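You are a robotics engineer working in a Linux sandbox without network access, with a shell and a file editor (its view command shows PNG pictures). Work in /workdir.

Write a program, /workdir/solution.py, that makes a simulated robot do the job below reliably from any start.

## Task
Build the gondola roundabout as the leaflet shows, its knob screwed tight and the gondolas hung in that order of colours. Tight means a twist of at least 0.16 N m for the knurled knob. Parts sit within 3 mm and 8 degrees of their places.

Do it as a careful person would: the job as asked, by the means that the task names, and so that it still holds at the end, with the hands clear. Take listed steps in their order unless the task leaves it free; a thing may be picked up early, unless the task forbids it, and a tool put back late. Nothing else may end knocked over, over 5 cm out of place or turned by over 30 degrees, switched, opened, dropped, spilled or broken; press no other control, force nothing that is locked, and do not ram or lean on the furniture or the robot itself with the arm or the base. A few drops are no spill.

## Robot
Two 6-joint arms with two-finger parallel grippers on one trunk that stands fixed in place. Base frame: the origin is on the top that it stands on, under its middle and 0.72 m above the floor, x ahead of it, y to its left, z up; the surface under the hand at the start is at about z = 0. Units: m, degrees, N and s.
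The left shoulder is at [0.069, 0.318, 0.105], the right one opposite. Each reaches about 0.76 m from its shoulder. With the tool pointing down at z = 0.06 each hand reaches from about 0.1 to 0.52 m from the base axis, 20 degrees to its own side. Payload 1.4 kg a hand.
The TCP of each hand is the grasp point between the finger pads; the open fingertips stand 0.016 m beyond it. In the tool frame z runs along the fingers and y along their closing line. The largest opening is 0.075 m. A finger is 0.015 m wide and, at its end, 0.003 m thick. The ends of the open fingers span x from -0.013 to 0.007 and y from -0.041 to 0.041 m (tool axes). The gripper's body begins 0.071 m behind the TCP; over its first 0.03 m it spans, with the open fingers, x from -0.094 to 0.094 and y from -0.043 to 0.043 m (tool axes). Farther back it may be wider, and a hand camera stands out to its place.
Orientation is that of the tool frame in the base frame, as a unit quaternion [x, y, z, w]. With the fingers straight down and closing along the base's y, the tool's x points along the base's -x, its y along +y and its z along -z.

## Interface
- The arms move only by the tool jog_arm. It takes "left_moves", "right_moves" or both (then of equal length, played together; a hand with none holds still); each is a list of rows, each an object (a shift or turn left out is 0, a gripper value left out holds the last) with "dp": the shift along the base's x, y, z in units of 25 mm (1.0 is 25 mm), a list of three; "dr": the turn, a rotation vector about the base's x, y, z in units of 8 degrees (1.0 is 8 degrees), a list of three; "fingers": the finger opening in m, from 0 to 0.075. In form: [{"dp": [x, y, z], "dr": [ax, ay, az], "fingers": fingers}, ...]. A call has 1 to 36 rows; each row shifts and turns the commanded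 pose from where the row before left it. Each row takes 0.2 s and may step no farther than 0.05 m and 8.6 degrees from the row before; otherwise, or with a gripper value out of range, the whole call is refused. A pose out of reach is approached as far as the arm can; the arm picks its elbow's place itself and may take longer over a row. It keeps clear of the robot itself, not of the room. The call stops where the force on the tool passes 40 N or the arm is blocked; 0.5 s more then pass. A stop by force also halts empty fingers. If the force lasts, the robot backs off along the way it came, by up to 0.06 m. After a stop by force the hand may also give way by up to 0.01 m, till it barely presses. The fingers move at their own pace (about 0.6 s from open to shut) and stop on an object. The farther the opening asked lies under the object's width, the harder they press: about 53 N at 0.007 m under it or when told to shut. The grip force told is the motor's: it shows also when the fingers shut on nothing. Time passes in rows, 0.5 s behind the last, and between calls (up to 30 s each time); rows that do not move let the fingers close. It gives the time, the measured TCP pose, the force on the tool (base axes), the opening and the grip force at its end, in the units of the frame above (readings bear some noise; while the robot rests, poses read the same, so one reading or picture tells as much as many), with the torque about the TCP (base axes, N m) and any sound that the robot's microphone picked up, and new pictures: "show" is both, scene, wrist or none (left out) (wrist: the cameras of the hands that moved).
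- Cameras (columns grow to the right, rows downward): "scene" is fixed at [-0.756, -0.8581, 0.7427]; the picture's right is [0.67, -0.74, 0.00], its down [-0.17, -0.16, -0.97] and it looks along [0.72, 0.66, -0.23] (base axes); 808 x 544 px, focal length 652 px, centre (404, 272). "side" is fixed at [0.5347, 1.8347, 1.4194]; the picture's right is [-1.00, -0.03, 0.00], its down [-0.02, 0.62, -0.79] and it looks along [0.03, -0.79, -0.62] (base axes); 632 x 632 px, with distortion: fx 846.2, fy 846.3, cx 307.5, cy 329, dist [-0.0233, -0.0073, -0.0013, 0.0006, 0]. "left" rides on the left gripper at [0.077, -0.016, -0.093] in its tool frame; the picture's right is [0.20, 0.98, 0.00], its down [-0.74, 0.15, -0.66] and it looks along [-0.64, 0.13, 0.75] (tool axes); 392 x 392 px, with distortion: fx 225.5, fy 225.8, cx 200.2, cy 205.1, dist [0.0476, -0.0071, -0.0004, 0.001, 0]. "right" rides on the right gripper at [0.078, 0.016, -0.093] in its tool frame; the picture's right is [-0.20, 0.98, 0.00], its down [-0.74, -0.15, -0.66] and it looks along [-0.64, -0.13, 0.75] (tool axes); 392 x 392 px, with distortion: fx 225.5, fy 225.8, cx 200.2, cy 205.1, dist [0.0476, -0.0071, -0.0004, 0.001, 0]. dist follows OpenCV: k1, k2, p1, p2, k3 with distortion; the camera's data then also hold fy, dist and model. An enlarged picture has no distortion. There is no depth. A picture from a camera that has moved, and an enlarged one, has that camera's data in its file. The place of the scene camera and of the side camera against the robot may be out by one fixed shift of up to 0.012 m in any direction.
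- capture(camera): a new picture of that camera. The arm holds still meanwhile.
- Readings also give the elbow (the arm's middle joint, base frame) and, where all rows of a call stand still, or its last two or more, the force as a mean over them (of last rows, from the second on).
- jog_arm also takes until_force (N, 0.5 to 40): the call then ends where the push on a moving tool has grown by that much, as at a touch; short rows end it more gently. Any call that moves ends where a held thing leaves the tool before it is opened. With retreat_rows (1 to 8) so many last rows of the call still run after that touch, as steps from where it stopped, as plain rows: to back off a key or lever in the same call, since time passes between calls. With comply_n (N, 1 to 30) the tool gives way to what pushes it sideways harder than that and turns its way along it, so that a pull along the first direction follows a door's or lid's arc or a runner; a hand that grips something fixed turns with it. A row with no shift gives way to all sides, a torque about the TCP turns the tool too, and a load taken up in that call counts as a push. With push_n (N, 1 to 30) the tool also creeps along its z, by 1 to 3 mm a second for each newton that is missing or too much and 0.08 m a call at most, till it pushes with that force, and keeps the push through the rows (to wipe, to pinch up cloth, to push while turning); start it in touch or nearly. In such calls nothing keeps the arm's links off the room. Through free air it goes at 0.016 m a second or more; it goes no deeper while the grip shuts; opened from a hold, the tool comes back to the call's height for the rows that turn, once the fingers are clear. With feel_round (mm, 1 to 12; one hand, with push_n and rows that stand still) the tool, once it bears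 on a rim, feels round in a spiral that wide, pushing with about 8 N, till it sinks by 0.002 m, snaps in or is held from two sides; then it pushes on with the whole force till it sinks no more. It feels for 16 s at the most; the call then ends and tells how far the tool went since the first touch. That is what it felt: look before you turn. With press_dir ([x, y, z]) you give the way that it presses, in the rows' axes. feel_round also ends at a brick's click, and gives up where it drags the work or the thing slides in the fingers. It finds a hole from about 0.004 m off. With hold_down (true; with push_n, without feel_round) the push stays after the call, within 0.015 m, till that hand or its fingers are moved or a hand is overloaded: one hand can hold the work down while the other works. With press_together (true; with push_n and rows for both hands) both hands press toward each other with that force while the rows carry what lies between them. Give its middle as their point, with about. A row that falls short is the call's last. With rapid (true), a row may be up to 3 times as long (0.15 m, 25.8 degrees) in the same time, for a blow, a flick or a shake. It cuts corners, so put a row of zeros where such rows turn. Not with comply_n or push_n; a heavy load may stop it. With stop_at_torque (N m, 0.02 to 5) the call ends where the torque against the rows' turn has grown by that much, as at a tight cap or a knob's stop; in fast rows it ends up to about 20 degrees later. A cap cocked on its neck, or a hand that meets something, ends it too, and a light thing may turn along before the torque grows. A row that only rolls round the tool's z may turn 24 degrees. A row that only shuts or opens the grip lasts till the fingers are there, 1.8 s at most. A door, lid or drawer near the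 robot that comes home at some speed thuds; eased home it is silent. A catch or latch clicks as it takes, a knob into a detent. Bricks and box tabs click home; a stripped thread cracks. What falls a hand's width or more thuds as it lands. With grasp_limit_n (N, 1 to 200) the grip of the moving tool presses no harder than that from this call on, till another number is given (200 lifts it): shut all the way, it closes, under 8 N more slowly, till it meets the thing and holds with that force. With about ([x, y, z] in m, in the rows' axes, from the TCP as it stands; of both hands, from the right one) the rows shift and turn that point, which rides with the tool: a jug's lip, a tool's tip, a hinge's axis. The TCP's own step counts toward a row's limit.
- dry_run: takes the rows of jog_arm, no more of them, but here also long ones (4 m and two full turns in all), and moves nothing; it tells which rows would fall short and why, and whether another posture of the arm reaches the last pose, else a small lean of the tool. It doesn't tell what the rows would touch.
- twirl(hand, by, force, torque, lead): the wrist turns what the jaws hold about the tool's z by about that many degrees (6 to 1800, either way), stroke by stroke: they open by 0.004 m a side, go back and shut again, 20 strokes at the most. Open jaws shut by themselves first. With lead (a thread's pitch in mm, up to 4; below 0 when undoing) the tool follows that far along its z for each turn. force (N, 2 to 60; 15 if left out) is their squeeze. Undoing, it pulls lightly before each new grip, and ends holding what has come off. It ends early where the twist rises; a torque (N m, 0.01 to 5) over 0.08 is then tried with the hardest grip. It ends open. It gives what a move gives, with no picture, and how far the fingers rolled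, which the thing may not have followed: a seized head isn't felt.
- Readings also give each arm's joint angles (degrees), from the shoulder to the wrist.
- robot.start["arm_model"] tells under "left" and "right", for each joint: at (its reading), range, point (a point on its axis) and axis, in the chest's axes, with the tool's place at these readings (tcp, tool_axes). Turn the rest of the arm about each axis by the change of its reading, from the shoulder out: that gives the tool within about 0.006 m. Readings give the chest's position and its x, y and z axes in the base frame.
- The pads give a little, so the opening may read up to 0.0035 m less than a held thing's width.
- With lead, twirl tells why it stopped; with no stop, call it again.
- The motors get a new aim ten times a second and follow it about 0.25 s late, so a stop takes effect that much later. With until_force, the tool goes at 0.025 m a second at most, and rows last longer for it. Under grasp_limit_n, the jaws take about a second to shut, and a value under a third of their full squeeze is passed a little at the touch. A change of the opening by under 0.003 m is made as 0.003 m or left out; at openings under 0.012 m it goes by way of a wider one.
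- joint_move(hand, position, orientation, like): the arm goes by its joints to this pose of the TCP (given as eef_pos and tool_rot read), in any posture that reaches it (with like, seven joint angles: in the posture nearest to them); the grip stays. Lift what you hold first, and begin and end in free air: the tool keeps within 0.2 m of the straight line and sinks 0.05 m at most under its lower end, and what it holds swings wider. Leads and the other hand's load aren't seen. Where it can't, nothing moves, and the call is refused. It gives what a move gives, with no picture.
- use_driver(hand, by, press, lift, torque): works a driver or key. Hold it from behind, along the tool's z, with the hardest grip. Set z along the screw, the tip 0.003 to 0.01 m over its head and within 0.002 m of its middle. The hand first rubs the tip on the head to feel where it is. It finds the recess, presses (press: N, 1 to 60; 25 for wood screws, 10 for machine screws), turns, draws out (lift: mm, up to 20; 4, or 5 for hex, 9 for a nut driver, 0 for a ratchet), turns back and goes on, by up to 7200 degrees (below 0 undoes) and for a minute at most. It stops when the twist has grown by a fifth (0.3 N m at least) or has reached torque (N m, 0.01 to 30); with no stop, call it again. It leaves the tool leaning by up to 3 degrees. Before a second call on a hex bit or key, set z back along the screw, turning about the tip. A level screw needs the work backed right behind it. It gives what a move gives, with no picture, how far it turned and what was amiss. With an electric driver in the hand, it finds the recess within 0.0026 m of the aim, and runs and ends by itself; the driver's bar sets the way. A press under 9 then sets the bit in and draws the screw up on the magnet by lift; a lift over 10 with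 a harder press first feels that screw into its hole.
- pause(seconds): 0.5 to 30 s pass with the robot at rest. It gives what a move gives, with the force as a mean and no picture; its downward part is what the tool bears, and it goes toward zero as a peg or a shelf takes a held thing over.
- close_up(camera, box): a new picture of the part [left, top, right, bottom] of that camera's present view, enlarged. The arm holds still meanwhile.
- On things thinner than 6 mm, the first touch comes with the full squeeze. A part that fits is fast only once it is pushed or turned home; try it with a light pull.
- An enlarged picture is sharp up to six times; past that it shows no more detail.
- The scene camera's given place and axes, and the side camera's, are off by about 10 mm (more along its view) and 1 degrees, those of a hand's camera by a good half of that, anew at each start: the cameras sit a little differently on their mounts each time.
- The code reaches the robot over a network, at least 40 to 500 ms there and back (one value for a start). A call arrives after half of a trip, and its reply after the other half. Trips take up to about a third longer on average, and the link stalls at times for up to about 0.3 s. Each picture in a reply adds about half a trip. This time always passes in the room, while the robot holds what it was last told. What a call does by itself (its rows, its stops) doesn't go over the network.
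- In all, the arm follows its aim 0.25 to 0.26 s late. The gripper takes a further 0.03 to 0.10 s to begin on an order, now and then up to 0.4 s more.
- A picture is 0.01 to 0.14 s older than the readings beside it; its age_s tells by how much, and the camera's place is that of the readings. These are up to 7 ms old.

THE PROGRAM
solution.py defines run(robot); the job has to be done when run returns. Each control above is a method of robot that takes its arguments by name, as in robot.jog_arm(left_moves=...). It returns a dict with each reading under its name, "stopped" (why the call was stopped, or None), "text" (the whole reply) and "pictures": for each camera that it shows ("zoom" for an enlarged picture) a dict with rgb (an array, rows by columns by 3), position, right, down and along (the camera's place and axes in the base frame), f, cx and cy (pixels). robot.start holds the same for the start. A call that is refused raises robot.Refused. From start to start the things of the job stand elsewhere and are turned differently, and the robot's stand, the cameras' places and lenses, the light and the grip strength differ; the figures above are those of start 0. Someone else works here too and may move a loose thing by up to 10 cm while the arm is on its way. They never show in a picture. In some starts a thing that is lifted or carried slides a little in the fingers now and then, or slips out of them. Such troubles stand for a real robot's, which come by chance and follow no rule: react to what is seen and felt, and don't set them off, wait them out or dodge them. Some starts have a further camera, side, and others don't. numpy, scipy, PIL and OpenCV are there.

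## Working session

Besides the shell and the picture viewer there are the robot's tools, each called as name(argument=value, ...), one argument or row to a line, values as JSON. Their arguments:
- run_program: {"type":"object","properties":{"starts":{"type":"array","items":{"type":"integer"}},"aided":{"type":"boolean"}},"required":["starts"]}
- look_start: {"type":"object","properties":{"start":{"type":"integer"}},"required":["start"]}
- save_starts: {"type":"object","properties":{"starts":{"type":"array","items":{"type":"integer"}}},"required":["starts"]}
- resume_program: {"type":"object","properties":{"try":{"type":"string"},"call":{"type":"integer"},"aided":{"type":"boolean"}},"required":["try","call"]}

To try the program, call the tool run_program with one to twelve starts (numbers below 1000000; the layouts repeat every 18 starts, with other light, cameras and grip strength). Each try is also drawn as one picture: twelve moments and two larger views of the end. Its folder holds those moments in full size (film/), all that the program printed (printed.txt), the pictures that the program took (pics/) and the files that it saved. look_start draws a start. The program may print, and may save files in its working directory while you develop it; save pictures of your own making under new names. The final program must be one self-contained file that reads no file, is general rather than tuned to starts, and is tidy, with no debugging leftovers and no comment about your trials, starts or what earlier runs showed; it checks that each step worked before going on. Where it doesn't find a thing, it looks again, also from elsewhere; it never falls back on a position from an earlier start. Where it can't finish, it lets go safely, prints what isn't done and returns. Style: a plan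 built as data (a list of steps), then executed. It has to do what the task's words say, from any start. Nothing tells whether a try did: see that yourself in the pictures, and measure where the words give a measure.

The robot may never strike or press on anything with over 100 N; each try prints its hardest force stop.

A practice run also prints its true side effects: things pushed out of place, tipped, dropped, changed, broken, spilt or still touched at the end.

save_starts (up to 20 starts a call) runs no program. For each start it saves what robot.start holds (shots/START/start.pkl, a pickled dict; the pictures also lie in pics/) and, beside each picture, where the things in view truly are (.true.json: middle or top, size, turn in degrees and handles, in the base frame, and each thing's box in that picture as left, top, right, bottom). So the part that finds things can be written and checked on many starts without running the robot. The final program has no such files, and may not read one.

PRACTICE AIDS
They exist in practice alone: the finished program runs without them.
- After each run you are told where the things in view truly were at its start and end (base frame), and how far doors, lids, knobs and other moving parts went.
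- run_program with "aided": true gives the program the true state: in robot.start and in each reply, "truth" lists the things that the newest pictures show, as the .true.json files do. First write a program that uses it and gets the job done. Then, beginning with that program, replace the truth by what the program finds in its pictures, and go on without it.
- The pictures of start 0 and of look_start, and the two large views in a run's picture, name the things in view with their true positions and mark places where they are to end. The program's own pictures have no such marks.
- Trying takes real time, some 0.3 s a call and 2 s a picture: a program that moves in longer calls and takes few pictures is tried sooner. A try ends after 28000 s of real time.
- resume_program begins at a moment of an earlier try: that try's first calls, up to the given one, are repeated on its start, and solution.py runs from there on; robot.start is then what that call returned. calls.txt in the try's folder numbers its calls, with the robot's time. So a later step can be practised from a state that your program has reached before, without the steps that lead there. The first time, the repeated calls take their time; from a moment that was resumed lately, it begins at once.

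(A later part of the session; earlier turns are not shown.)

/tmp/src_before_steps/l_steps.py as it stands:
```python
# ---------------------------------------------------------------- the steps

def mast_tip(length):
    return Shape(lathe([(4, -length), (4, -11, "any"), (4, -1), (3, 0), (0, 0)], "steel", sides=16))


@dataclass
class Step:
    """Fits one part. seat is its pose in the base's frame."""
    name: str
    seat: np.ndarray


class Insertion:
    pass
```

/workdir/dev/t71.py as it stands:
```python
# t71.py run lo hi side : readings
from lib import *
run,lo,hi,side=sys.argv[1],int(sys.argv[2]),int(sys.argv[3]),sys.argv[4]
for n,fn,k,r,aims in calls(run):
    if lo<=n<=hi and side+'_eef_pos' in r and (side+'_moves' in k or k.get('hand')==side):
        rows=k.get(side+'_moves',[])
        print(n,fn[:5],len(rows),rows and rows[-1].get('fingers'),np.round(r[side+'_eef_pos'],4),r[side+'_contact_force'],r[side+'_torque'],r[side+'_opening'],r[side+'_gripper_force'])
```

```bash
cd /workdir; cat src/k_handling.py
```

```text
# ---------------------------------------------------------------- taking, carrying and leaving a part

FULL_GRIP, LIGHT_GRIP, SLOW_GRIP = 200, 8, 6


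def variants(shape, pose, spins, tip):
    """The pose spun about its middle by each of these angles, both upright and tipped to all sides."""
    tips = [pose_of((0, 0, 0), rotvec) for rotvec in [(0, 0, 0), *(tip * heading(np.arange(0, 360, 60)))]]
    turns = (tips @ turn(2, np.array(spins)[:, None])).reshape(-1, 4, 4)
    return upright(apply(pose, shape.middle), bearing(pose[:3, 0])) @ turns @ shift(-shape.middle)


def wobbled(shape, pose):
    return variants(shape, pose, np.arange(-18, 19, 3), 3)


def sight(arm, thing):
    """Makes sure that a thing is about where it should be. Returns its pose as this arm sees it."""
    shape, others, pose = thing.kind.shape, arm.room.shapes([thing]), thing.pose
    view = arm.look(thing.middle, shape.reach + 0.015)
    off, ray = slide_across(view, shape, [pose], 12 * MM, others)[1][0], unit(thing.middle - view.pose[:3, 3])
    off -= ray * np.dot(off * ray, (1, 1, 5)) / np.dot(ray * ray, (1, 1, 5))    # rather aside than higher or lower
    spread = (MM, MM, 0.4 * MM) + ((2, 2, 4) if thing.on else (0.5, 0.5, 4))
    found = fit([view], shape, shift(off) @ pose, spread, others, tolerance=1.5 * MM, count=400)
    debug("sight", thing.name, found.score, found.edges, found.colour, found.shown, dmm(pose, found.pose))  # dev
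    keep("sight " + thing.name, (view, pose, found.pose))  # dev
    if found.score < thing.kind.likely:
        raise Trouble(f"the {thing.name} is not where it should be")
    return found.pose


def take(carry):
    part, arm, station = carry.part, carry.arm, carry.start
    opening = opening_for(arm, part.pose @ carry.tool_in_part, carry.width, [part])
    arm.set_fingers(opening)
    arm.go(arm.kin.joints(shift(station.empty) @ part.pose @ carry.tool_in_part))
    with suppress(Trouble if part.on else ()):    # a fitted part has just been inspected
        part.pose = sight(arm, part)
    tool, arm.way_in = part.pose @ carry.tool_in_part, [arm.tool]
    if opening < carry.width + 2 * GAPES[0]:
        arm.line(shift(0.6 * station.empty) @ tool, 0.04)
        arm.settle(shift(0.6 * station.empty) @ tool, gauge=np.diag([1, 1, 0.3]) / (1.5 * MM))
    arm.line(tool, 0.04)
    debug("down", dmm(tool, arm.tool), opening)  # dev
    arm.settle(tool)
    for force in (SLOW_GRIP, FULL_GRIP):
        arm.set_fingers(0.0, grasp_limit_n=force)
        debug("closing", arm.opening, arm.reply[arm.side + "_gripper_force"])  # dev
    debug("gripped", arm.opening, carry.width, arm.reply[arm.side + "_gripper_force"], dmm(tool, arm.tool))  # dev
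    if not 0.75 * carry.width - 2.5 * MM < arm.opening < carry.width + 4 * MM:
        arm.set_fingers(opening)
        raise Trouble(f"the fingers did not close on the {part.name}")
    in_tool = inverse(arm.tool) @ part.pose
    in_tool[1, 3] -= apply(in_tool @ carry.tool_in_part, PINCH)[1]    # the fingers centre it
    arm.load, arm.load_in_tool, arm.way_in = part, in_tool, station.way_in(arm.tool)
    part.pose = part.on = None
    arm.back_out()


def deliver(arm, station):
    """Brings the held part to the start of its way into a station. Returns the station, turned as suits the arm."""
    spins = turn(2, np.arange(0, 360, arm.load.kind.shape.period or 5))
    tools = station.pose @ spins @ inverse(arm.load_in_tool)
    costs = strain(arm, tools, station, arm.opening, [], least_gap=0.5 * MM)
    if np.isinf(costs.min()):
        raise Trouble(f"the {arm.load.name} cannot be brought there as it is held")
    arm.go(arm.kin.joints(shift(station.laden) @ tools[costs.argmin()]))
    return replace(station, pose=station.pose @ spins[costs.argmin()])


def let_go(arm, pose, refuge, on=None):
    """Leaves the held part, which comes to rest in this pose, and withdraws the tool to refuge."""
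    arm.relax()
    arm.set_fingers(opening_for(arm, arm.tool, arm.opening + MM, []), grasp_limit_n=FULL_GRIP)
    arm.load.pose, arm.load.on = pose, on
    arm.load, arm.way_in = None, [refuge]
    arm.back_out()


def set_down(arm, station):
    tool, arm.way_in = station.pose @ inverse(arm.load_in_tool), [arm.tool]
    arm.line(raised(tool, -2 * MM), 0.03, partly=True)
    debug("set down", dmm(tool, arm.tool), arm.reply[arm.side + "_contact_force"])  # dev
    let_go(arm, moved(station.pose, difference(tool, arm.tool)[0] * LEVEL), shift(station.empty) @ arm.tool)


def put_away(arm):
    """Sets down whatever the arm holds on any free spot: so that it rests well, or else just as it is held."""
    chooser, kind, held = Chooser(arm.room, [arm], arm.load), arm.load.kind, arm.tool @ arm.load_in_tool
    spots, skin = list(chooser.free_spots(10)), apply(held, kind.balls[:, :3])
    bottom = np.r_[skin.mean(0)[:2], skin[:, 2].min()]
    for station in ([relay for spot in spots for relay in chooser.relays(spot)]
                    + [table_station(kind, shift(spot - bottom) @ held) for spot in spots]):
        with suppress(Trouble):
            if arm.load:
                set_down(arm, deliver(arm, station))
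    if arm.load:
        raise Trouble(f"the {arm.load.name} could not be set down")


def push_clear(arms, part):
    """Pushes a part to a freer place with the shut fingertips, if that can be done. It has to be found again afterwards."""
    choices = list(pushes(arms[0].room, arms, part))
    if choices:
        _, arm, tool, stroke = min(choices, key=lambda choice: choice[0])
        debug("push", _, arm.side, tool[:3, 2], tool[:3, 0], stroke.laden)  # dev
        arm.set_fingers(0.0)
        arm.go(arm.kin.joints(shift(stroke.empty) @ tool))
        arm.way_in = [arm.tool, tool]
        arm.line(tool, 0.04)
        arm.line(shift(stroke.laden) @ tool, 0.02, partly=True)
        part.pose = shift(stroke.laden) @ part.pose
        arm.back_out()


def fetch(arms, part, goal):
    """Brings a part to the start of its way into the goal. Returns the arm that holds it, and the goal as turned."""
    for _ in range(7):
        carry = next_carry(arms[0].room, arms, part, goal)
        if np.isinf(carry.cost):
            if not part.on:
                push_clear(arms, part)
            raise Trouble(f"the {part.name} could not be gripped where it was")
        take(carry)
        station = deliver(carry.arm, carry.end)
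        if carry.end is goal:
            return carry.arm, station
        set_down(carry.arm, station)
    raise Trouble(f"the {part.name} could not be brought to its place")


@dataclass
class Landmark:
    """What a part is measured against."""
    shape: Shape
    pose: np.ndarray
    owner: Thing
    focus: tuple = (0, 0, 0.012)    # the middle and the radius of what the cameras are to show
    radius: float = 0.045

    def align(self, views, others):
        """Shifts the cameras of these pictures till they show it in its place. Returns its pose, which may have wobbled."""
        poses = wobbled(self.shape, self.pose) if self.owner.kind.wobbles else [self.pose]
        scores, shifts = zip(*(slide_across(view, self.shape, poses, 9 * MM, others) for view in views))
        best = np.sum(scores, 0).argmax()
        for view, off in zip(views, shifts):
            view.pose = moved(view.pose, -off[best])
        return poses[best]

    def fit_with(self, views, own_pose, shape, pose, others):
        """The fits of a shape that is about at this pose, and of the landmark. The cameras are shifted to suit them."""
        loose = self.owner.kind.wobbles
        spreads = [[4 * MM] * 3 + [6, 6, 6 if shape.period else 1e-3], [1e-6] * 3 + [2 if loose else 1e-3] * 3]
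        return fit_together(views, (shape, self.shape), (pose, own_pose), spreads, others, (1 + loose) * MM)

    def note(self, room, pose):
        room.move(self.owner, pose @ inverse(self.pose) @ self.owner.pose)
        self.pose = pose


class Watch:
    """Both hands' cameras on a landmark, beside which one hand holds a part."""

    def __init__(self, arm, station, landmark):
        self.arm, self.part, self.mark = arm, arm.load, landmark
        self.attitude, self.last_merit = turn(2, bearing((inverse(landmark.pose) @ station.pose)[:3, 0])), np.inf
        focus = apply(landmark.pose, landmark.focus)
        own, outward = unit((focus - arm.kin.camera(arm.q)[:3, 3]) * LEVEL), (focus - arm.room.base.pose[:3, 3]) * LEVEL
        steepest = 7.5 / self.part.kind.radius    # the slope from which the part hides what is under it

        def dislike(rays):
            slope, way = -unit(rays)[:, 2], unit(rays * LEVEL)
            behind_mast = (way @ outward > 0.01) & (norm(np.cross(way, outward)) < 0.035)
            return (4 * np.abs(norm(rays) - 0.2) + 2 * (way @ own + 0.25) ** 2 + 3 * (slope - 0.2) ** 2
                    + np.clip(6 * (slope - steepest), 0, 0.6) + behind_mast)

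        postures = arm.kin.joints(shift(station.way) @ station.pose @ inverse(arm.load_in_tool))
        if not arm.other.face([focus], landmark.radius, dislike, ignore=[landmark.owner], avoid=postures):
            raise Trouble(f"the {arm.other.side} hand cannot see the place")

    def fit(self, views, afresh):
        """The fits of the part and of the landmark, and the pictures with their cameras shifted to suit them."""
        arm, mark, shape = self.arm, self.mark, self.part.kind.shape
        views, others = [copy.copy(view) for view in views], arm.room.shapes([mark.owner])
        pose, mark_pose = arm.tool @ arm.load_in_tool, mark.pose
        if afresh:
            mark_pose = mark.align(views, [(shape, pose), *others])
            tool = views[-1].pose @ inverse(arm.kin.camera_in_tool)
            swings = tool @ shift(PINCH) @ turn(1, np.arange(-20, 21, 4)) @ shift(-PINCH) @ arm.load_in_tool
            slips = level_shifts(10 * MM, 0.6 * MM) @ tool[:3, [0, 2, 1]].T
            pose = best_slide(views, shape, swings, slips, [(mark.shape, mark_pose), *others], blur=3)[1]
        return *mark.fit_with(views, mark_pose, shape, pose, others), views

    @staticmethod
    def merit(fits):
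        found, beside, _ = fits
        return found.score * found.weakest * beside.score

    def measure(self, point=(0, 0, 0)):
        """Where a point of the held part is in the landmark's frame. Each arm's model is shifted to agree."""
        arm, mark = self.arm, self.mark
        views = [looker.look(apply(mark.pose, mark.focus), mark.radius) for looker in (arm.other, arm)]
        _views = views  # dev
        fits = [self.fit(views, afresh=False)]
        if self.merit(fits[0]) < 0.75 * self.last_merit:
            fits.append(self.fit(views, afresh=True))
        found, beside, views = best = max(fits, key=self.merit)
        keep("measure " + self.part.name, (_views, arm.tool, arm.load_in_tool, mark, best))  # dev
        debug("measure", [(round(float(a.score), 2), round(float(a.weakest), 2), round(float(b.score), 2)) for a, b, _ in fits], dmm(arm.tool @ arm.load_in_tool, found.pose), [((v.pose - v.kin.camera(v.q))[:3, 3] / MM).round(1).tolist() for v in views], difference(mark.pose, beside.pose)[1].round(1))  # dev
        if min(found.score, found.weakest, beside.score) < 0.75 * LIKELY:
            raise Trouble(f"the {self.part.name} and its place are not both to be seen")
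        self.last_merit = self.merit(best)
        for view in views:
            view.kin.stand = moved(view.kin.stand, (view.pose - view.kin.camera(view.q))[:3, 3])
        mark.note(arm.room, beside.pose)
        arm.load_in_tool = inverse(arm.tool) @ found.pose
        return apply(inverse(mark.pose) @ found.pose, point)

    def tool_for(self, foot):
        """The tool's pose when the part stands straight with its foot here in the landmark's frame."""
        return self.mark.pose @ shift(foot) @ self.attitude @ inverse(self.arm.load_in_tool)

    def line_up(self, foot, allowed, point=np.zeros(3), guided=False):
        """Brings the part's foot there, till a point of it is off by less than allowed along the landmark's axes.

        A guided part runs in a slot, so it is neither turned nor moved along the landmark's y.
        """
        arm = self.arm
        for leeway in np.linspace(0.8, 1.7, 10).clip(1):
            miss = (self.measure(point) - foot - point) * (1, not guided, 1)
            goal = moved(arm.tool, -self.mark.pose[:3, :3] @ miss) if guided else self.tool_for(foot)
            skew = norm(difference(arm.tool, goal)[1])
            debug("  miss", miss / MM, skew)  # dev
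            if norm(miss / allowed) < leeway and skew < (3 if self.part.kind.steady else 2) * leeway:
                return
            if norm(miss) > 3 * MM or skew > 2:
                arm.line(goal, 0.025)
            arm.settle(goal, apply(arm.load_in_tool, point), 1.6 * (self.mark.pose[:3, :3] / allowed).T)
        raise Trouble(f"the {self.part.name} could not be lined up")


def views_round(arms, part, mark):
    """Pictures of a fitted part from two sides, and from high enough to show the top of what carries it."""
    views, focus = [], apply(mark.pose, mark.focus)
    top = focus + UP * abs(part.middle[2] - focus[2])

    def dislike(rays):
        return (4 * np.abs(norm(rays) - 0.12 - 1.3 * mark.radius) + 7 * (unit(rays)[:, 2] + 0.42) ** 2
                + 2 * sum((unit(rays) @ unit(focus - view.pose[:3, 3])) ** 4 for view in views))

    for arm in arms * 2:
        if len(views) < 2 and arm.face([top, focus], 0.6 * mark.radius, dislike, ignore=[part, arm.room.base]):
            views.append(arm.look(focus, mark.radius))
    if len(views) < 2:
        raise Trouble(f"the {part.name} cannot be looked at")
    return views


def measure_fitted(views, room, part, mark):
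    """The fits of a part that should be at its pose, and of what carries it."""
    kind, others = part.kind, room.shapes([part, part.on])
    mark_pose = mark.align(views, [(kind.shape, part.pose), *others])
    poses = wobbled(kind.shape, part.pose) if kind.wobbles else variants(kind.shape, part.pose, [0], kind.play)
    shifts = np.concatenate([level_shifts(7 * MM, MM) + UP * up for up in np.arange(-4, 7) * MM])
    pose = best_slide(views, kind.shape, poses, shifts, [(mark.shape, mark_pose), *others], blur=2)[1]
    return mark.fit_with(views, mark_pose, kind.shape, pose, others)


def inspect(arms, part, mark):
    """Measures where a fitted part is beside a landmark on what carries it. Tells whether it is seen there at all."""
    room, rise = arms[0].room, apply(inverse(part.on.pose), part.middle)[2] - part.on.kind.height * MM
    mark = replace(mark, focus=apply(inverse(mark.pose), part.middle - UP * rise / 2),
                   radius=abs(rise) / 2 + min(part.kind.shape.reach, 0.04) + 0.035)
    views = views_round(arms, part, mark)
    keep("inspect " + part.name, (views, mark, part.pose))  # dev
    found, beside = measure_fitted(views, room, part, mark)
    debug("inspect", part.name, found.score, beside.edges, beside.shown, difference(mark.pose, beside.pose)[1].round(1), [unit(part.middle - v.pose[:3, 3])[2].round(2) for v in views])  # dev
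    seen = found.score > part.kind.likely and beside.edges > LIKELY
    if seen:
        mark.note(room, beside.pose)
        part.pose = found.pose
    return seen
```

```bash
cd /workdir; bash dev/lg.sh 045_start157 300 350 220; cat dev/lg.sh
```

```text
[300 t595 c54] low [-0.41, -1.48, 0.47] mm [-0.57, -0.04, -75.06] deg [0.79, -0.97, 2.02] [-0.02, 0.05, -0.05]
[310 t609 c54] inspect fir 2 0.428 0.785 1.927 [-0. -0. -0.] [np.float64(-0.39), np.float64(-0.41)]
[310 t609 c54]   off [0.396 0.447 0.34 ] [-0.675 -0.028 -0.001]
[310 t609 c54] ===== SlideOnMast(name='house', height=21, yaw=0) 0
[310 t609 c55] carry house left grip 0 tilt 36 cost 1.34 0.693 (array([0.307, 0.145, 0.151]), array([ 0.004, -0.001,  1.   ]))
[315 t619 c55] sight house 0.841 0.947 0.85 1.183 [1.17, 0.57, 0.67] mm [0.43, 0.45, 0.01] deg
[316 t621 c55] down [0.17, 1.12, 1.63] mm [0.03, -0.21, 0.16] deg 0.063
[318 t624 c55] closing 0.051 7.8
[319 t626 c55] closing 0.05 51.9
[319 t626 c55] gripped 0.05 0.052 51.9 [0.33, -0.33, -0.61] mm [-0.62, 0.05, -0.08] deg
[327 t643 c56] measure [(0.57, 0.53, 0.43), (0.59, 0.63, 0.57)] [0.24, 1.66, 0.96] mm [0.18, 0.14, -0.01] deg [[-0.4, -0.4, -0.6], [0.8, 1.6, 0.7]] [-0.  0.  0.]
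[327 t643 c56]   miss [ 1.192  2.697 15.226] 0.472
[331 t647 c56] measure [(0.57, 0.55, 0.69)] [-0.4, -0.29, -1.21] mm [-0.14, 0.08, 0.0] deg [[-0.0, -0.1, -0.1], [-0.5, -0.4, -1.1]] [0. 0. 0.]
[331 t647 c56]   miss [-0.151 -0.003 -1.015] 0.3
[334 t649 c56] measure [(0.63, 0.64, 0.63)] [0.03, -0.67, -0.12] mm [0.1, -0.14, 0.0] deg [[0.1, -0.0, -0.1], [-0.3, -0.8, -0.0]] [-0. -0.  0.]
[334 t649 c56] entered [ 0.386 -0.339 -7.488] [0.71, -0.42, 0.45] [0.04, -0.02, 0.01]
[335 t651 c56] NOTE stopped stopped in row 6 (left hand): the held thing left the tool; the commanded pose is now the measured one
[335 t651 c56] NOTE heard thud
[335 t651 c56] lost stopped in row 6 (left hand): the held thing left the tool; the commanded pose is now the measured one 0.007 [0.302 0.148 0.193]
[336 t652 c56] RETRY the house slipped out of the left hand
[336 t652 c56] TROUBLE the house slipped out of the left hand
[336 t652 c56] ===== SlideOnMast(name='house', height=21, yaw=0) 1
[346 t678 c57] NOTE stopped stopped in row 29 (left hand): the held thing left the tool; the commanded pose is now the measured one
[346 t678 c57] hindered stopped in row 29 (left hand): the held thing left the tool; the commanded pose is now the measured one None 0.006
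[347 t679 c57] TROUBLE the left arm was stopped: stopped in row 29 (left hand): the held thing left the tool; the commanded pose is now the measured one
[347 t679 c57] ===== SlideOnMast(name='house', height=21, yaw=0) 2
#!/bin/bash
# lg.sh run lo hi : log lines
awk -v lo=$2 -v hi=$3 '{n=substr($1,2)+0} n>=lo&&n<=hi' /workdir/runs/$1/log.txt | grep -av "regain\|TRUTH\|NOTE head\|joints allow\|stops so far" | cut -c1-${4:-200}
```

```bash
cd /workdir; cat src/l_steps.py
```

```text
# ---------------------------------------------------------------- the kinds of step (their lengths in mm)

def free_stretch(arm, tools, part):
    """The postures for these tool poses, as far as the arm can follow them and still open its fingers."""
    q = arm.kin.joints(tools)
    able = (arm.kin.slack(q) > 1.5) & (np.abs(q[:, 4]) < 78)
    free = arm.clearance(np.nan_to_num(q), hand_balls(arm.kin, arm.opening + 2 * GAPES[-1]), [part]) > MM
    return q[np.cumprod(able & free, dtype=bool)]


@dataclass
class Step:
    """Fits a part, unless it is fitted already, and makes sure that it sits well."""
    name: str

    attempts, essential = 7, True
    leeway = (5, 5, 3), 6.5    # how far from its seat a part that sits well may seem: along the seat's axes, and in degrees

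    def do(self, room, arms):
        part, (carrier, seat) = room.things[self.name], self.place(room)
        lost = part.pose is None    # it may have slipped into its place
        loose = not (lost or part.on) and norm(difference(carrier.pose @ seat, part.pose)[0]) > 6 * MM
        for _ in range(3):
            last = self.fit(room, arms, part) if loose else arms[0]
            if self.sits_well(room, [last.other, last], part):
                return
            loose = part.kind.play > 0
        raise Trouble(f"the {part.name} does not sit well")

    def gauge(self, room):
        """What the fitted part is measured against."""
        carrier = self.place(room)[0]
        return Landmark(carrier.kind.shape, carrier.pose, carrier)

    def sits_well(self, room, arms, part):
        """Before it says no, it looks twice more from elsewhere."""
        (carrier, seat), middle, (lengths, degrees) = self.place(room), shift(part.kind.shape.middle), self.leeway
        seen = False
        for _ in range(3):
            believed, part.on, part.pose = part.pose, carrier, carrier.pose @ seat
            if inspect(arms, part, self.gauge(room)):
                seen, (by, rotvec) = True, difference(middle, inverse(carrier.pose @ seat) @ part.pose @ middle)
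                debug("  off", by / MM, rotvec)  # dev
                if norm(by / lengths) < MM and norm(rotvec[:2 if part.kind.wobbles else 3]) < degrees:
                    return True
            else:
                part.pose = believed
            for arm in arms:
                arm.shunned.append(arm.q)
        if not seen:
            part.pose = part.on = None
            raise Trouble(f"the {part.name} is not in its place")
        return False

    def fit(self, room, arms, part):
        """Returns the arm that did it."""
        mark, goal = self.target(room)
        arm, goal = fetch(arms, part, goal)
        for tries_left in (3, 2, 1, 0):
            try:
                arm.way_in = [arm.tool]
                self.put_in(arm, Watch(arm, goal, mark))
                return arm
            except Trouble as trouble:
                debug("RETRY", trouble)  # dev
                if not (arm.load and tries_left):
                    raise
                print(f"{self}: {trouble}")
                arm.back_out()
                arm.other.shunned.append(arm.other.q)
                for kin in room.kins:
                    kin.unshift()


@dataclass
class Recheck:
    """Makes sure that a part which later steps may have shaken still sits well, and fits it anew if not."""
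    step: Step

    attempts, essential = 3, False

    def do(self, room, arms):
        self.step.do(room, arms)


class Insertion(Step):
    """A part that goes straight down into its place."""

    def target(self, room):
        mark, seat = self.landmark(room), room.base.pose @ self.place(room)[1]
        depth = mark.pose[2, 3] - seat[2, 3]
        above = UP * (min(depth, 36 * MM) + 18 * MM)
        return mark, Station(raised(seat, max(depth - 36 * MM, 0)), above, above)

    def put_in(self, arm, watch):
        seat = arm.room.base.pose @ self.place(arm.room)[1]
        heights = np.linspace(self.enter(arm, watch), seat[2, 3] - watch.mark.pose[2, 3] - MM, 60)
        way = free_stretch(arm, watch.tool_for(np.outer(heights, UP)), arm.load)
        if len(way):
            arm.line(arm.kin.tool(way[-1]), 0.03, partly=True)
        debug("low", dmm(seat, arm.tool @ arm.load_in_tool), *F(arm))  # dev
        self.secure(arm, seat)
        let_go(arm, seat, watch.tool_for(UP * 18 * MM), arm.room.base)

    def enter(self, arm, watch):
        """Brings the part's foot in a little, and makes sure of it. Returns the foot's height."""
        over = UP * 4.5 * MM
        for _ in range(2):
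            watch.line_up(over, np.array([0.8, 0.8, 3.5]) * MM)
            self.prepare(arm)
            foot = apply(inverse(watch.mark.pose) @ arm.tool, arm.load_in_tool[:3, 3])
            for beyond in (6 * MM, 9 * MM):
                arm.line(raised(arm.tool, -foot[2] - beyond), 0.015)
                foot = watch.measure()
                debug("entered", foot / MM, *F(arm))  # dev
                if foot[2] < -2.2 * MM and norm(foot[:2]) < 4 * MM:
                    return foot[2]
            over = over - 0.6 * np.clip(foot * LEVEL, -2 * MM, 2 * MM)    # the joints' friction will lead it aside again
            arm.line(raised(arm.tool, 9 * MM - foot[2]), 0.025)
        raise Trouble(f"the {self.name} does not go in")

    def prepare(self, arm):
        """What is to be done before the part touches its place."""

    def secure(self, arm, seat):
        """What is left to do before the part is let go."""


@dataclass
class Plug(Insertion):
    socket: str

    leeway = (1.9, 1.9, 3.5), 6.5

    def place(self, room):
        x, y, _ = SOCKETS[self.socket]
        return room.base, shift(np.array([x * SOCKET_OFFSET, y * SOCKET_OFFSET, PLATE_TOP - SOCKET_DEPTH]) * MM)

    def landmark(self, room):
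        shape = Shape(lathe([(12.95, 0.2), (5.3, 0.2, "white"), (4.35, -0.8)], SOCKETS[self.socket][2]))
        return Landmark(shape, raised(room.base.pose @ self.place(room)[1], SOCKET_DEPTH * MM), room.base)

    gauge = landmark

    def fit(self, room, arms, part):
        """A lying peg that is awkward to bring to its socket is first stood in a free one, and taken anew from there."""
        def cost(plug):
            chooser = Chooser(room, arms, part, [other for other in room.parts if not other.on])
            return chooser.first_carry(plug.target(room)[1]).cost + 3 * EXTRA_CARRY * (plug != self)

        if lean(part.pose) > 45:
            others = [replace(self, socket=socket) for socket in SOCKETS if socket != self.socket]
            best = min([self] + [plug for plug in others if room.vacant(apply(plug.landmark(room).pose, UP * 0.02))], key=cost)
            debug("socket", best)  # dev
            if best != self:
                Step.fit(best, room, arms, part)
                inspect(arms, part, best.gauge(room))
        return super().fit(room, arms, part)


@dataclass
class SlideOnMast(Insertion):
    height: float
    yaw: float = 0

    def place(self, room):
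        return room.base, upright(UP * self.height * MM, self.yaw)

    def landmark(self, room):
        bare = np.clip(MAST_TOP - self.height, 12, 30)
        shape = Shape(lathe([(4, -bare), (4, -11, "any"), (4, -1), (3, 0), (0, 0)], "steel", sides=16))
        return Landmark(shape, raised(room.base.pose, MAST_TOP * MM), room.base)


def spin_of(arm, tool_in_part):
    return bearing((arm.tool @ inverse(tool_in_part))[:3, 0])


def screw(arm, knob, centre, tool_in_knob, degrees, per_row=6, **options):
    """Turns the tool clockwise round the knob, by as many of these degrees as it can. Tells whether nothing stopped it."""
    spins = spin_of(arm, tool_in_knob) - degrees * eased(int(abs(degrees) / per_row) + 2)
    way = free_stretch(arm, upright(centre, spins) @ tool_in_knob, knob)
    return len(way) == 0 or arm.glide(way, **options)


@dataclass
class StartOnThread(SlideOnMast):

    def prepare(self, arm):
        """In a light grip the thread can draw the knob straight without shaking the base."""
        arm.set_fingers(0.0, grasp_limit_n=LIGHT_GRIP)

    def secure(self, arm, seat):
        screw(arm, arm.load, seat[:3, 3] - UP * 3 * MM, inverse(arm.load_in_tool), 50, stop_at_torque=0.25)


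@dataclass
class Tighten(Step):
    height: float
    twist: float

    RESISTANCE = 0.11    # N m; a twist that the joints' friction does not feign
    MARGIN = 1.6

    def place(self, room):
        return room.base, shift(UP * self.height * MM)

    def do(self, room, arms):
        knob = room.things[self.name]
        height = self.height * MM if knob.pose is None else knob.pose[2, 3] - room.base.pose[2, 3]
        knob.on, knob.pose = room.base, raised(room.base.pose, height)
        chooser = Chooser(room, arms, knob)
        costs = chooser.final_costs(Station(knob.pose, UP * 0.025, UP * 0.025)) + 0.3 * np.abs(TILTS - 42)[:, None]
        number, *grasp = np.unravel_index(costs.argmin(), costs.shape)
        arm, tool_in_knob = arms[number], raised(chooser.tools[tuple(grasp)], 1.5 * MM)
        arm.set_fingers(2 * (knob.kind.radius * MM + GAPES[0]))
        arm.go(arm.kin.joints(raised(knob.pose @ tool_in_knob, 0.025)))
        arm.way_in = [arm.tool]
        self.wind(arm, knob, tool_in_knob)
        arm.back_out()
        if not self.sits_well(room, [arm.other, arm], knob):
            raise Trouble(f"the {knob.name} is not down on the wheel")

    def wind(self, arm, knob, tool_in_knob):
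        """Screws the knob down stroke by stroke: slowly near its stop, and by small steps once it resists."""
        gape, grip, idle, twist = arm.opening, 32, [0.06], 0.0
        middle, centre = spin_of(arm, tool_in_knob), sight(arm, knob)[:3, 3]
        arm.line(upright(centre, middle) @ tool_in_knob, 0.04)
        for _ in range(45):
            screw(arm, knob, centre, tool_in_knob, wrap(spin_of(arm, tool_in_knob) - middle) - 52)
            arm.regain_aim()
            centre = sight(arm, knob)[:3, 3]
            knob.pose = raised(knob.pose, centre[2] - knob.pose[2, 3])
            near_stop = centre[2] - knob.on.pose[2, 3] < (self.height + 3) * MM
            arm.settle(upright(centre, spin_of(arm, tool_in_knob)) @ tool_in_knob, gauge=np.eye(3) / (2 * MM))
            arm.set_fingers(0.0, grasp_limit_n=grip)
            try:
                turn_by = partial(screw, arm, knob, centre, tool_in_knob, per_row=1 if near_stop else 6)
                if twist > self.RESISTANCE or not self.runs_freely(arm, turn_by, idle):
                    twist = self.wring(arm, turn_by, idle)
                    if twist > self.MARGIN * self.twist:
                        return
                    grip = min(grip + 4 * (twist > self.RESISTANCE), 44)
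            finally:
                arm.set_fingers(gape)
        raise Trouble(f"the {knob.name} does not get tight")

    def runs_freely(self, arm, turn_by, idle):
        """One stroke, in pieces so that the pads never slip far. idle gathers the torques read while nothing resists."""
        turn_by(3)    # takes up the joints' friction, which would read as twist
        for degrees in (22, 25, 25, 25):
            free = turn_by(degrees, stop_at_torque=0.22)
            debug("stroke", free, (arm.room.things["knob"].pose[2, 3] - arm.room.base.pose[2, 3]) / MM, *F(arm))  # dev
            if not free or arm.torque[2] > np.median(idle) + 0.7 * self.RESISTANCE:
                return False
            idle.append(arm.torque[2])
        return True

    def wring(self, arm, turn_by, idle):
        """Turns on by growing steps till the knob stands well over the twist that is asked. Returns the most twist felt."""
        twists = []
        for degrees in (1.5, 2, 2.5, 3, 3.5, 3.5, 3.5, 3.5):
            turn_by(degrees, rest=3)
            debug("wring", *F(arm), np.median(idle), arm.reply[arm.side + "_gripper_force"])  # dev
            twists.append(float(arm.torque[2] - np.median(idle)))
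            if twists[-1] > self.MARGIN * self.twist:
                break
        return max(twists)


@dataclass
class Hang(Step):
    fork: int   # counted clockwise

    leeway = (4.5, 6, 3), 5
    SEAT = np.array([76.3, 0, -52]) * MM
    ROD, HEAD, LIFT, OUT = UP * 49 * MM, UP * 60 * MM, UP * 8 * MM, np.array([MM, 0, 0])

    def place(self, room):
        return room.things["wheel"], turn(2, -60 * self.fork) @ shift(self.SEAT)

    def target(self, room):
        wheel = room.things["wheel"]
        fork = wheel.pose @ turn(2, -60 * self.fork)
        return (Landmark(wheel.kind.shape, fork, wheel, (0.075, 0, -0.005), 0.068),
                Station(fork @ shift(self.SEAT), fork[:3, :3] @ (36 * self.OUT + self.LIFT), UP * 0.025, give=6 * MM))

    def put_in(self, arm, watch):
        over_seat = self.SEAT + self.LIFT + 0.4 * self.OUT
        watch.line_up(over_seat + 22 * self.OUT, np.array([2.2, 0.8, 2]) * MM, self.ROD)
        arm.way_in.append(arm.tool)
        miss = self.enter(arm, watch, over_seat)
        arm.line(moved(arm.tool, watch.mark.pose[:3, :3] @ (miss * (-1, -0.5, -1))), 0.015)
        watch.line_up(over_seat - UP * MM, np.array([1.1, 1.5, 2.5]) * MM, self.HEAD, guided=True)
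        arm.way_in.append(arm.tool)
        arm.line(moved(arm.tool, UP * MM - self.LIFT), 0.015)
        watch.line_up(self.SEAT, np.array([2.4, 1.5, 2.4]) * MM, self.HEAD, guided=True)
        let_go(arm, watch.mark.pose @ shift(self.SEAT), raised(arm.tool, 0.025), watch.mark.owner)

    def enter(self, arm, watch, over_seat):
        """Moves the rod in between the prongs, and makes sure of it. Returns how far it still is from over its seat."""
        miss = 22 * self.OUT
        for _ in range(2):
            arm.line(moved(arm.tool, watch.mark.pose[:3, 0] * (11 * MM - miss[0])), 0.015)
            miss = watch.measure(self.ROD) - self.ROD - over_seat
            debug("entered", miss / MM, *F(arm))  # dev
            if miss[0] < 15 * MM and abs(miss[1]) < 3 * MM:
                return miss
        raise Trouble(f"the {self.name} does not go into its fork")


# ---------------------------------------------------------------- the job

PEGS = [
    Plug("blue flag", socket="near right"),
    Plug("red flag", socket="near left"),
    Plug("fir 1", socket="far left"),
    Plug("fir 2", socket="far right"),
]
STACK = [
    SlideOnMast("house", height=21),
    SlideOnMast("roof", height=51),
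    SlideOnMast("long sleeve", height=73),
    SlideOnMast("short sleeve", height=109),
    SlideOnMast("ring", height=133),
    SlideOnMast("wheel", height=142, yaw=-90),
    StartOnThread("knob", height=174.5),
    Tighten("knob", height=167.5, twist=0.16),
]
GONDOLAS = [
    Hang("blue gondola", fork=0),
    Hang("yellow gondola", fork=1),
    Hang("red gondola", fork=2),
    Hang("purple gondola", fork=3),
    Hang("orange gondola", fork=4),
    Hang("green gondola", fork=5),
]
PLAN = [*PEGS, *STACK, *map(Recheck, PEGS), *GONDOLAS, *map(Recheck, PEGS + GONDOLAS[:-1])]


class Builder:

    def __init__(self, robot):
        self.room = Room(dict.fromkeys(step.name for step in PLAN if step.essential))
        self.arms = [Arm(robot, self.room, side) for side in ("left", "right")]
        self.arms[0].other, self.arms[1].other = self.arms[::-1]
        self.surveyor = Surveyor(self.room, self.arms)

    def clear_hands(self):
        """Withdraws both hands, sets down what they hold, and sends them home."""
        for arm in self.arms:
            with suppress(Trouble):
                arm.back_out()
            arm.way_in = []
            arm.kin.unshift()
        for arm in self.arms:
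            if arm.load:
                put_away(arm)
        for arm in self.arms:
            arm.go(arm.home)
            arm.set_fingers(0.0)

    def carry_out(self, step):
        """Tells whether the step could be done. After a failure it clears the hands and takes stock."""
        for arm in self.arms:
            arm.shunned = []
            arm.kin.unshift()
        for attempt in range(step.attempts):
            try:
                debug("=====", step, attempt)  # dev
                keep("step", self)  # dev
                if attempt:
                    self.clear_hands()
                    self.surveyor.take_stock()
                step.do(self.room, self.arms)
                return True
            except Trouble as trouble:
                debug("TROUBLE", trouble)  # dev
                print(f"{step}: {trouble}")
                for arm in self.arms:
                    arm.shunned.append(arm.q)
        return False

    def build(self, plan):
        """Yields the steps of the plan as they are done."""
        self.surveyor.survey()
        for step in plan:
            if self.carry_out(step):
                yield step
            elif step.essential:
                raise Trouble(f"{step} failed {step.attempts} times")


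def run(robot):
    robot = _begin(robot)  # dev
    builder, to_do = Builder(robot), list(PLAN)
    try:
        for step in builder.build(PLAN):
            to_do.remove(step)
    except (Trouble, robot.Refused) as trouble:
        print(f"Giving up: {trouble}")
    for _ in range(2):
        with suppress(Trouble, robot.Refused):
            builder.clear_hands()
            break
    left = [step for step in to_do if step.essential] or to_do
    print("\n".join(f"Not done: {step}" for step in left) or "The roundabout is built.")
    keep("end", builder)  # dev
```

```bash
cd /workdir; cat src/j_grasps.py; python dev/t71.py 045_start157 333 348 left
```

```text
# ---------------------------------------------------------------- choosing how to hold a part

GAPES = np.array([5.5, 4.2, 3]) * MM   # how far each open finger may stand off a part
TILTS, SPINS = np.arange(-150, 151, 6), np.arange(0, 360, 15)
EXTRA_CARRY = 4.0                      # what setting a part down on the way costs


@dataclass(eq=False)
class Station:
    """A pose at which a part is taken or left."""
    pose: np.ndarray
    laden: np.ndarray   # the shift from there at which the hand, with the part, is in free air
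    empty: np.ndarray   # the same for the hand alone
    give: float = 0.0   # how far the fingertips may have to push things aside there, or be pushed aside by them

    @property
    def way(self):
        return np.r_[[self.empty], np.linspace(self.laden, 0, 4)]

    def way_in(self, tool):
        """The laden tool comes in level, if at all, and then goes down to this pose."""
        return [shift(self.laden) @ tool] + [raised(tool, self.laden[2])] * bool(self.laden[:2].any())


def table_station(kind, pose):
    """A part on the table is reached from straight above."""
    rise = 0.055 if lean(pose) < 45 and kind.height - kind.grips[0][0] > 20 else 0.04
    return Station(pose, UP * rise, UP * rise)


@lru_cache(None)
def grasps_of(kind):
    """By grip, tilt and spin: the tool in the part's frame, the part's width, and whether the hand fits there."""
    heights, widths = np.transpose(kind.grips) * MM
    tools = raised(pointing(SPINS, TILTS[:, None]) @ shift(-PINCH), heights[:, None, None])
    widths = widths[:, None, None] + np.zeros(tools.shape[:3])
    fits = np.ones(widths.shape, bool)
    if kind.shape.period == 180:    # a flag is held by the faces or by the edges of its cloth
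        widths[0][:, SPINS % 180 == 90] = FLAG_THICKNESS * MM
        fits[..., SPINS % 90 > 0] = False
    if kind.shape.period == 60:     # the camera is to look down between the wheel's spokes
        fits[..., SPINS % 60 != 30] = False
    for grip, (_, width) in enumerate(kind.grips):
        finger = FINGER_BALLS + (0, width * MM / 2 + 2 * MM, 0, 0)
        hand = np.r_[HAND_BALLS, LEFT_CAMERA_BALLS, finger, finger * (1, -1, 1, 1)]
        fits[grip] &= gaps_to([kind.solids], placed(tools[grip], hand)).min(-1) > 1.5 * MM
        if heights[grip] > (kind.height - 4) * MM:
            fits[grip, np.abs(TILTS) > 72] = False
    return tools, widths, fits


def strain(arm, tools, station, width, ignore, least_gap=2 * MM):
    """How awkward it is to bring the tool to each of these poses at a station; infinite if it cannot be done."""
    q, hand = arm.kin.joints(shift(station.way)[:, None] @ tools), hand_balls(arm.kin, width + 2 * GAPES[-1])
    hand[hand[:, 3] < 4 * MM, 3] -= station.give
    slack, costs = arm.kin.slack(q).min(0), np.full(len(tools), np.inf)
    for batch in batches(np.flatnonzero((slack > 2) & (np.abs(q[..., 4]).max(0) < 76)), 200):
        batch = batch[arm.clearance(q[-1, batch], hand, ignore, alone=True) > least_gap]
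        for some in batches(batch, 60):
            gap = arm.clearance(q[:, some], hand, ignore, alone=True).min(0).clip(least_gap)
            costs[some] = np.where(gap > least_gap, 8 * MM / gap + (9 * MM / gap) ** 2, np.inf)
    return costs + np.nan_to_num(5 / slack.clip(1) + (q[-1, :, 4] / 55) ** 2 + (q[-1, :, 5] / 150) ** 2
                                 + 5 * arm.aversion(q).max(0))


def opening_for(arm, tool, width, ignore):
    """How wide to open round a part here, so that the fingers clear both the part and what stands round it."""
    q = arm.kin.joints(raised(tool, np.array([0, 0.01, 0.02])))
    gaps = [arm.clearance(np.where(np.isnan(q), arm.q, q), hand_balls(arm.kin, width + 2 * gape), ignore).min() for gape in GAPES]
    return width + 2 * GAPES[np.argmax(np.minimum(gaps, GAPES) + 0.5 * GAPES)]


@dataclass
class Carry:
    """An arm takes a part at one station and brings it to another."""
    part: Thing
    arm: Arm
    tool_in_part: np.ndarray
    width: float
    start: Station
    end: Station
    cost: float


class Chooser:
    """Plans how a part gets to its goal: at once, or set down and taken anew on the way."""

    def __init__(self, room, arms, part, ignore=()):
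        self.room, self.arms, self.part, self.kind, self.ignore = room, arms, part, part.kind, [part, *ignore]
        self.tools, self.widths, self.fits = grasps_of(part.kind)

    def costs(self, station):
        """By arm, grip, tilt and spin: how awkward that grasp is at this station."""
        tools = station.pose @ self.tools
        slant = np.abs(tools[..., 2, 1])                    # of the line between the pads
        thinnest = 8.5 * MM * (lean(station.pose) < 45)     # a peg's stem can be got at only while it lies
        costs = np.full((len(self.arms),) + self.widths.shape, np.inf)
        for own, arm in zip(costs, self.arms):
            for width in np.unique(self.widths[self.widths > thinnest]):
                some = self.fits & (slant < 0.45) & (self.widths == width)
                own[some] = strain(arm, tools[some], station, width, self.ignore)
        costs[:, 1:] += 0.7
        return costs + 10 * slant ** 2

    def start_costs(self, start):
        """A part is taken best so that nothing stands between it and the hand's camera."""
        costs = self.costs(start)
        for own, arm in zip(costs, self.arms):
            able = np.isfinite(own)
            eyes = apply(shift(start.empty) @ start.pose @ self.tools[able], arm.kin.camera_in_tool[:3, 3])
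            own[able] += 5 * (gaps_to(self.room.obstacles(self.ignore), sight_lines(eyes, self.part.middle)) < -4 * MM).any(1)
        return costs

    def with_symmetry(self, costs):
        """A part may be left in any pose that looks the same, so each grasp costs as little as the best of its like."""
        like = (SPINS[:, None] - SPINS) % (self.kind.shape.period or 1) == 0
        return np.where(like, costs[..., None, :], np.inf).min(-1)

    def free_spots(self, count):
        """Level, roomy places for setting the part down, near the middle of the table first."""
        radius, round_about = max(self.kind.shape.reach, 0.03), heading(np.arange(0, 360, 30))
        places = grid(np.arange(0.16, 0.45, 0.01), np.arange(-0.35, 0.6, 0.01), 0.0)
        under, beside = (self.room.level(places[:, None] + round_about * r) for r in (min(radius + 0.012, 0.055), radius + 0.012))
        places[:, 2] = under.min(1).clip(0, TRAY_TOP * MM)
        space = np.min([solid.distances(places + UP * 0.015) for group in self.room.obstacles([self.part]) for solid in group], 0)
        worth = np.minimum(space - radius, 0.05) - 0.15 * norm(places - (0.26, 0.02, 0)) + places[:, 2]
        worth[(np.maximum(under, beside).max(1) > places[:, 2]) | (space < 0.92 * radius + 0.006)] = -np.inf
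        for _ in range(count):
            if np.isfinite(worth.max()):
                spot = places[worth.argmax()]
                worth[norm(places - spot) < 0.09] = -np.inf
                yield spot

    def relays(self, spot):
        """The stations at which the part could rest on this spot, the safest first."""
        kind = self.kind
        poses = list(upright(spot, np.arange(0, kind.shape.period or 1, max(kind.shape.period // 4, 1))))
        if kind.lying and (self.part.pose is None or lean(self.part.pose) > 45 or not kind.steady):
            lying = raised(turn(2, np.arange(0, 360, 30)) @ turn(1, kind.lying[0]), kind.lying[1] * MM)
            poses += list(shift(spot - apply(lying, kind.shape.middle) * LEVEL) @ lying)
        return sorted((table_station(kind, pose) for pose in poses
                       if gaps_to(self.room.obstacles([self.part]), placed(pose, kind.balls)).min() > 6 * MM), key=self.toll)

    def toll(self, relay):
        """What it costs to set the part down there: a peg that is stood on the table may topple."""
        return EXTRA_CARRY * (1 if self.kind.steady or lean(relay.pose) > 45 else 8)

    def final_costs(self, goal):
        """At the goal a part is held by its upper end, best by the nearer arm and so that the camera sees under it."""
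        costs, reaches = self.costs(goal), np.array([norm(goal.pose[:3, 3] - arm.kin.foot) for arm in self.arms])
        costs[:, [height < 0.4 * self.kind.height for height, _ in self.kind.grips]] = np.inf
        aside = norm(apply(self.tools, self.arms[0].kin.camera_in_tool[:3, 3] * (1, 0, 1))[..., :2])
        return costs + 20 * (1 - aside / 0.065).clip(0) + 40 * (reaches - reaches.min())[:, None, None, None]

    def best(self, start, plans):
        """The cheapest carry; plans holds the costs of all grasps for each station that it may end at."""
        end = min(plans, key=lambda station: plans[station].min())
        number, *grasp = np.unravel_index(plans[end].argmin(), plans[end].shape)
        debug("carry", self.part.name, self.arms[number].side, "grip", grasp[0], "tilt", TILTS[grasp[1]], "cost", plans[end].min(), self.costs(start)[(number, *grasp)], (end.pose[:3, 3], end.pose[:3, 2]))  # dev
        return Carry(self.part, self.arms[number], self.tools[tuple(grasp)], self.widths[tuple(grasp)], start, end, plans[end].min())

    def first_carry(self, goal, give=0.0):
        """The first carry of the best plan. A part that sits badly in its place is taken out the way it came in."""
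        start = replace(goal, pose=self.part.pose) if self.part.on else table_station(self.kind, self.part.pose)
        start.give += give
        first, last = self.start_costs(start), self.with_symmetry(self.final_costs(goal))
        plans, takes = {goal: first + last}, {}
        for spot, detours in zip(self.free_spots(5), (1.5, 3, 6, 15, 30)):
            enough = first.min() + last.min() + detours * EXTRA_CARRY
            if min(total.min() for total in plans.values()) <= enough:
                break
            takes.update({relay: self.costs(relay) for relay in self.relays(spot)})
            leaves = {relay: self.with_symmetry(costs) + self.toll(relay) for relay, costs in takes.items()}
            onward = np.min([last] + [leaves[relay] + (takes[relay] + last).min() for relay in takes], 0)
            plans.update({relay: first + leaves[relay] + (takes[relay] + onward).min() for relay in takes})
        return self.best(start, plans)

    def carry_aside(self):
        start = table_station(self.kind, self.part.pose)
        first, relays = self.start_costs(start), [relay for spot in self.free_spots(2) for relay in self.relays(spot)]
        plans = {relay: first + self.with_symmetry(self.costs(relay)) + self.toll(relay) for relay in relays}
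        return self.best(start, plans or {start: first + np.inf})


def next_carry(room, arms, part, goal):
    """What to carry next so as to bring a part to its goal: the part, or a loose neighbour that is in the way."""
    def distance(other):
        return min(norm(other.middle - part.middle), norm(other.middle - goal.pose[:3, 3]))

    def cost_without(others):
        return Chooser(room, arms, part, others).first_carry(goal).cost + 1.5 * EXTRA_CARRY * len(others)

    carry = Chooser(room, arms, part).first_carry(goal)
    near = [other for other in room.parts if other is not part and other.pose is not None and not other.on and distance(other) < 0.2]
    if near and carry.cost > 6 * EXTRA_CARRY:
        cost = cost_without(near)
        for other in sorted(near, key=distance, reverse=True):
            fewer = [one for one in near if one is not other]
            if cost - 1.5 * EXTRA_CARRY * len(fewer) < carry.cost:
                cost, near = min((cost, near), (cost_without(fewer), fewer), key=lambda choice: choice[0])
        if cost < carry.cost:
            asides = [Chooser(room, arms, other).carry_aside() for other in near]
            carry = min([carry, *asides], key=lambda one: one.cost)
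    for give in (4 * MM, 8 * MM, 12 * MM):    # a finger can wedge a part off what it has rolled against
        if np.isinf(carry.cost):
            carry = Chooser(room, arms, part).first_carry(goal, give)
    return carry


def pushes(room, arms, part):
    """Yields ways to push a part along the table: the cost, the arm, the tool's pose behind the part, and its stroke."""
    kind, chooser = part.kind, Chooser(room, arms, part)
    skin = apply(part.pose, kind.balls[:, :3]) - part.middle
    attitudes = (pointing(SPINS, np.arange(0, 75, 12)[:, None]) @ turn(2, SPINS[::3, None, None])).reshape(-1, 4, 4)
    for way, length in itertools.product(heading(SPINS), (0.04, 0.07, 0.1, 0.13)):
        track = shift(np.linspace(0.01 * way, length * way, 12)) @ part.pose
        here, there = room.level(part.middle + np.outer((0, length), way))
        gaps = gaps_to(room.obstacles([part]) + room.floor(), placed(track, kind.balls))
        if gaps.min() < -3 * MM or there < min(here, TRAY_TOP * MM):
            continue
        tip = part.middle + way * ((skin @ way).min() - 14 * MM) + UP * max(skin[:, 2].min() + 7 * MM, -3 * MM)
        tools = shift(tip) @ attitudes @ shift(-PINCH)
        stroke = Station(part.pose, (length + 8 * MM) * way, UP * 0.015 - 0.01 * way)
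        for arm in arms:
            costs = strain(arm, tools, stroke, 0.0, [part])
            costs[gaps_to([part.solids], placed(tools, hand_balls(arm.kin, 0.0))).min(-1) < 2 * MM] = np.inf
            if np.isfinite(costs.min()):
                grasp_cost = chooser.costs(table_station(kind, raised(track[-1], there - here))).min()
                push_again = 120 - 500 * min(norm((track[-1] - room.base.pose)[:2, 3]), 0.15)
                yield costs.min() + 20 * length + min(grasp_cost, push_again), arm, tools[costs.argmin()], stroke


335 jog_a 20 None [0.308 0.143 0.197] [-0.1, -1.1, 2.2] [0.17, 0.03, 0.07] 0.0072 56.2
336 joint 0 [] [0.308 0.143 0.197] [-0.8, -0.8, -0.1] [0.07, -0.04, 0.06] 0.0074 56.2
337 jog_a 6 None [0.291 0.156 0.208] [-1.5, -0.2, -13.1] [-0.03, -0.09, -0.01] 0.0074 56.3
338 joint 0 [] [0.284 0.16  0.197] [1.0, -1.1, -8.8] [0.07, 0.06, -0.01] 0.0072 55.7
339 jog_a 16 None [0.264 0.395 0.321] [0.3, -0.5, -12.8] [-0.04, 0.16, 0.01] 0.007 56.0
340 jog_a 1 0.0 [0.264 0.395 0.321] [0.5, -0.4, -12.5] [0.0, 0.11, 0.03] 0.007 55.8
345 joint 0 [] [0.252 0.39  0.303] [-1.0, 0.0, -11.9] [-0.02, 0.09, -0.02] 0.007 56.2
346 jog_a 31 None [0.304 0.381 0.16 ] [0.1, 0.1, 0.2] [-0.02, -0.01, 0.0] 0.0 29.3
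347 joint 0 [] [0.304 0.381 0.16 ] [0.9, -0.2, 0.3] [0.0, 0.02, 0.03] 0.0 30.4
348 joint 0 [] [0.305 0.381 0.16 ] [0.1, 0.5, 0.3] [-0.02, -0.01, 0.01] 0.0 30.1
```

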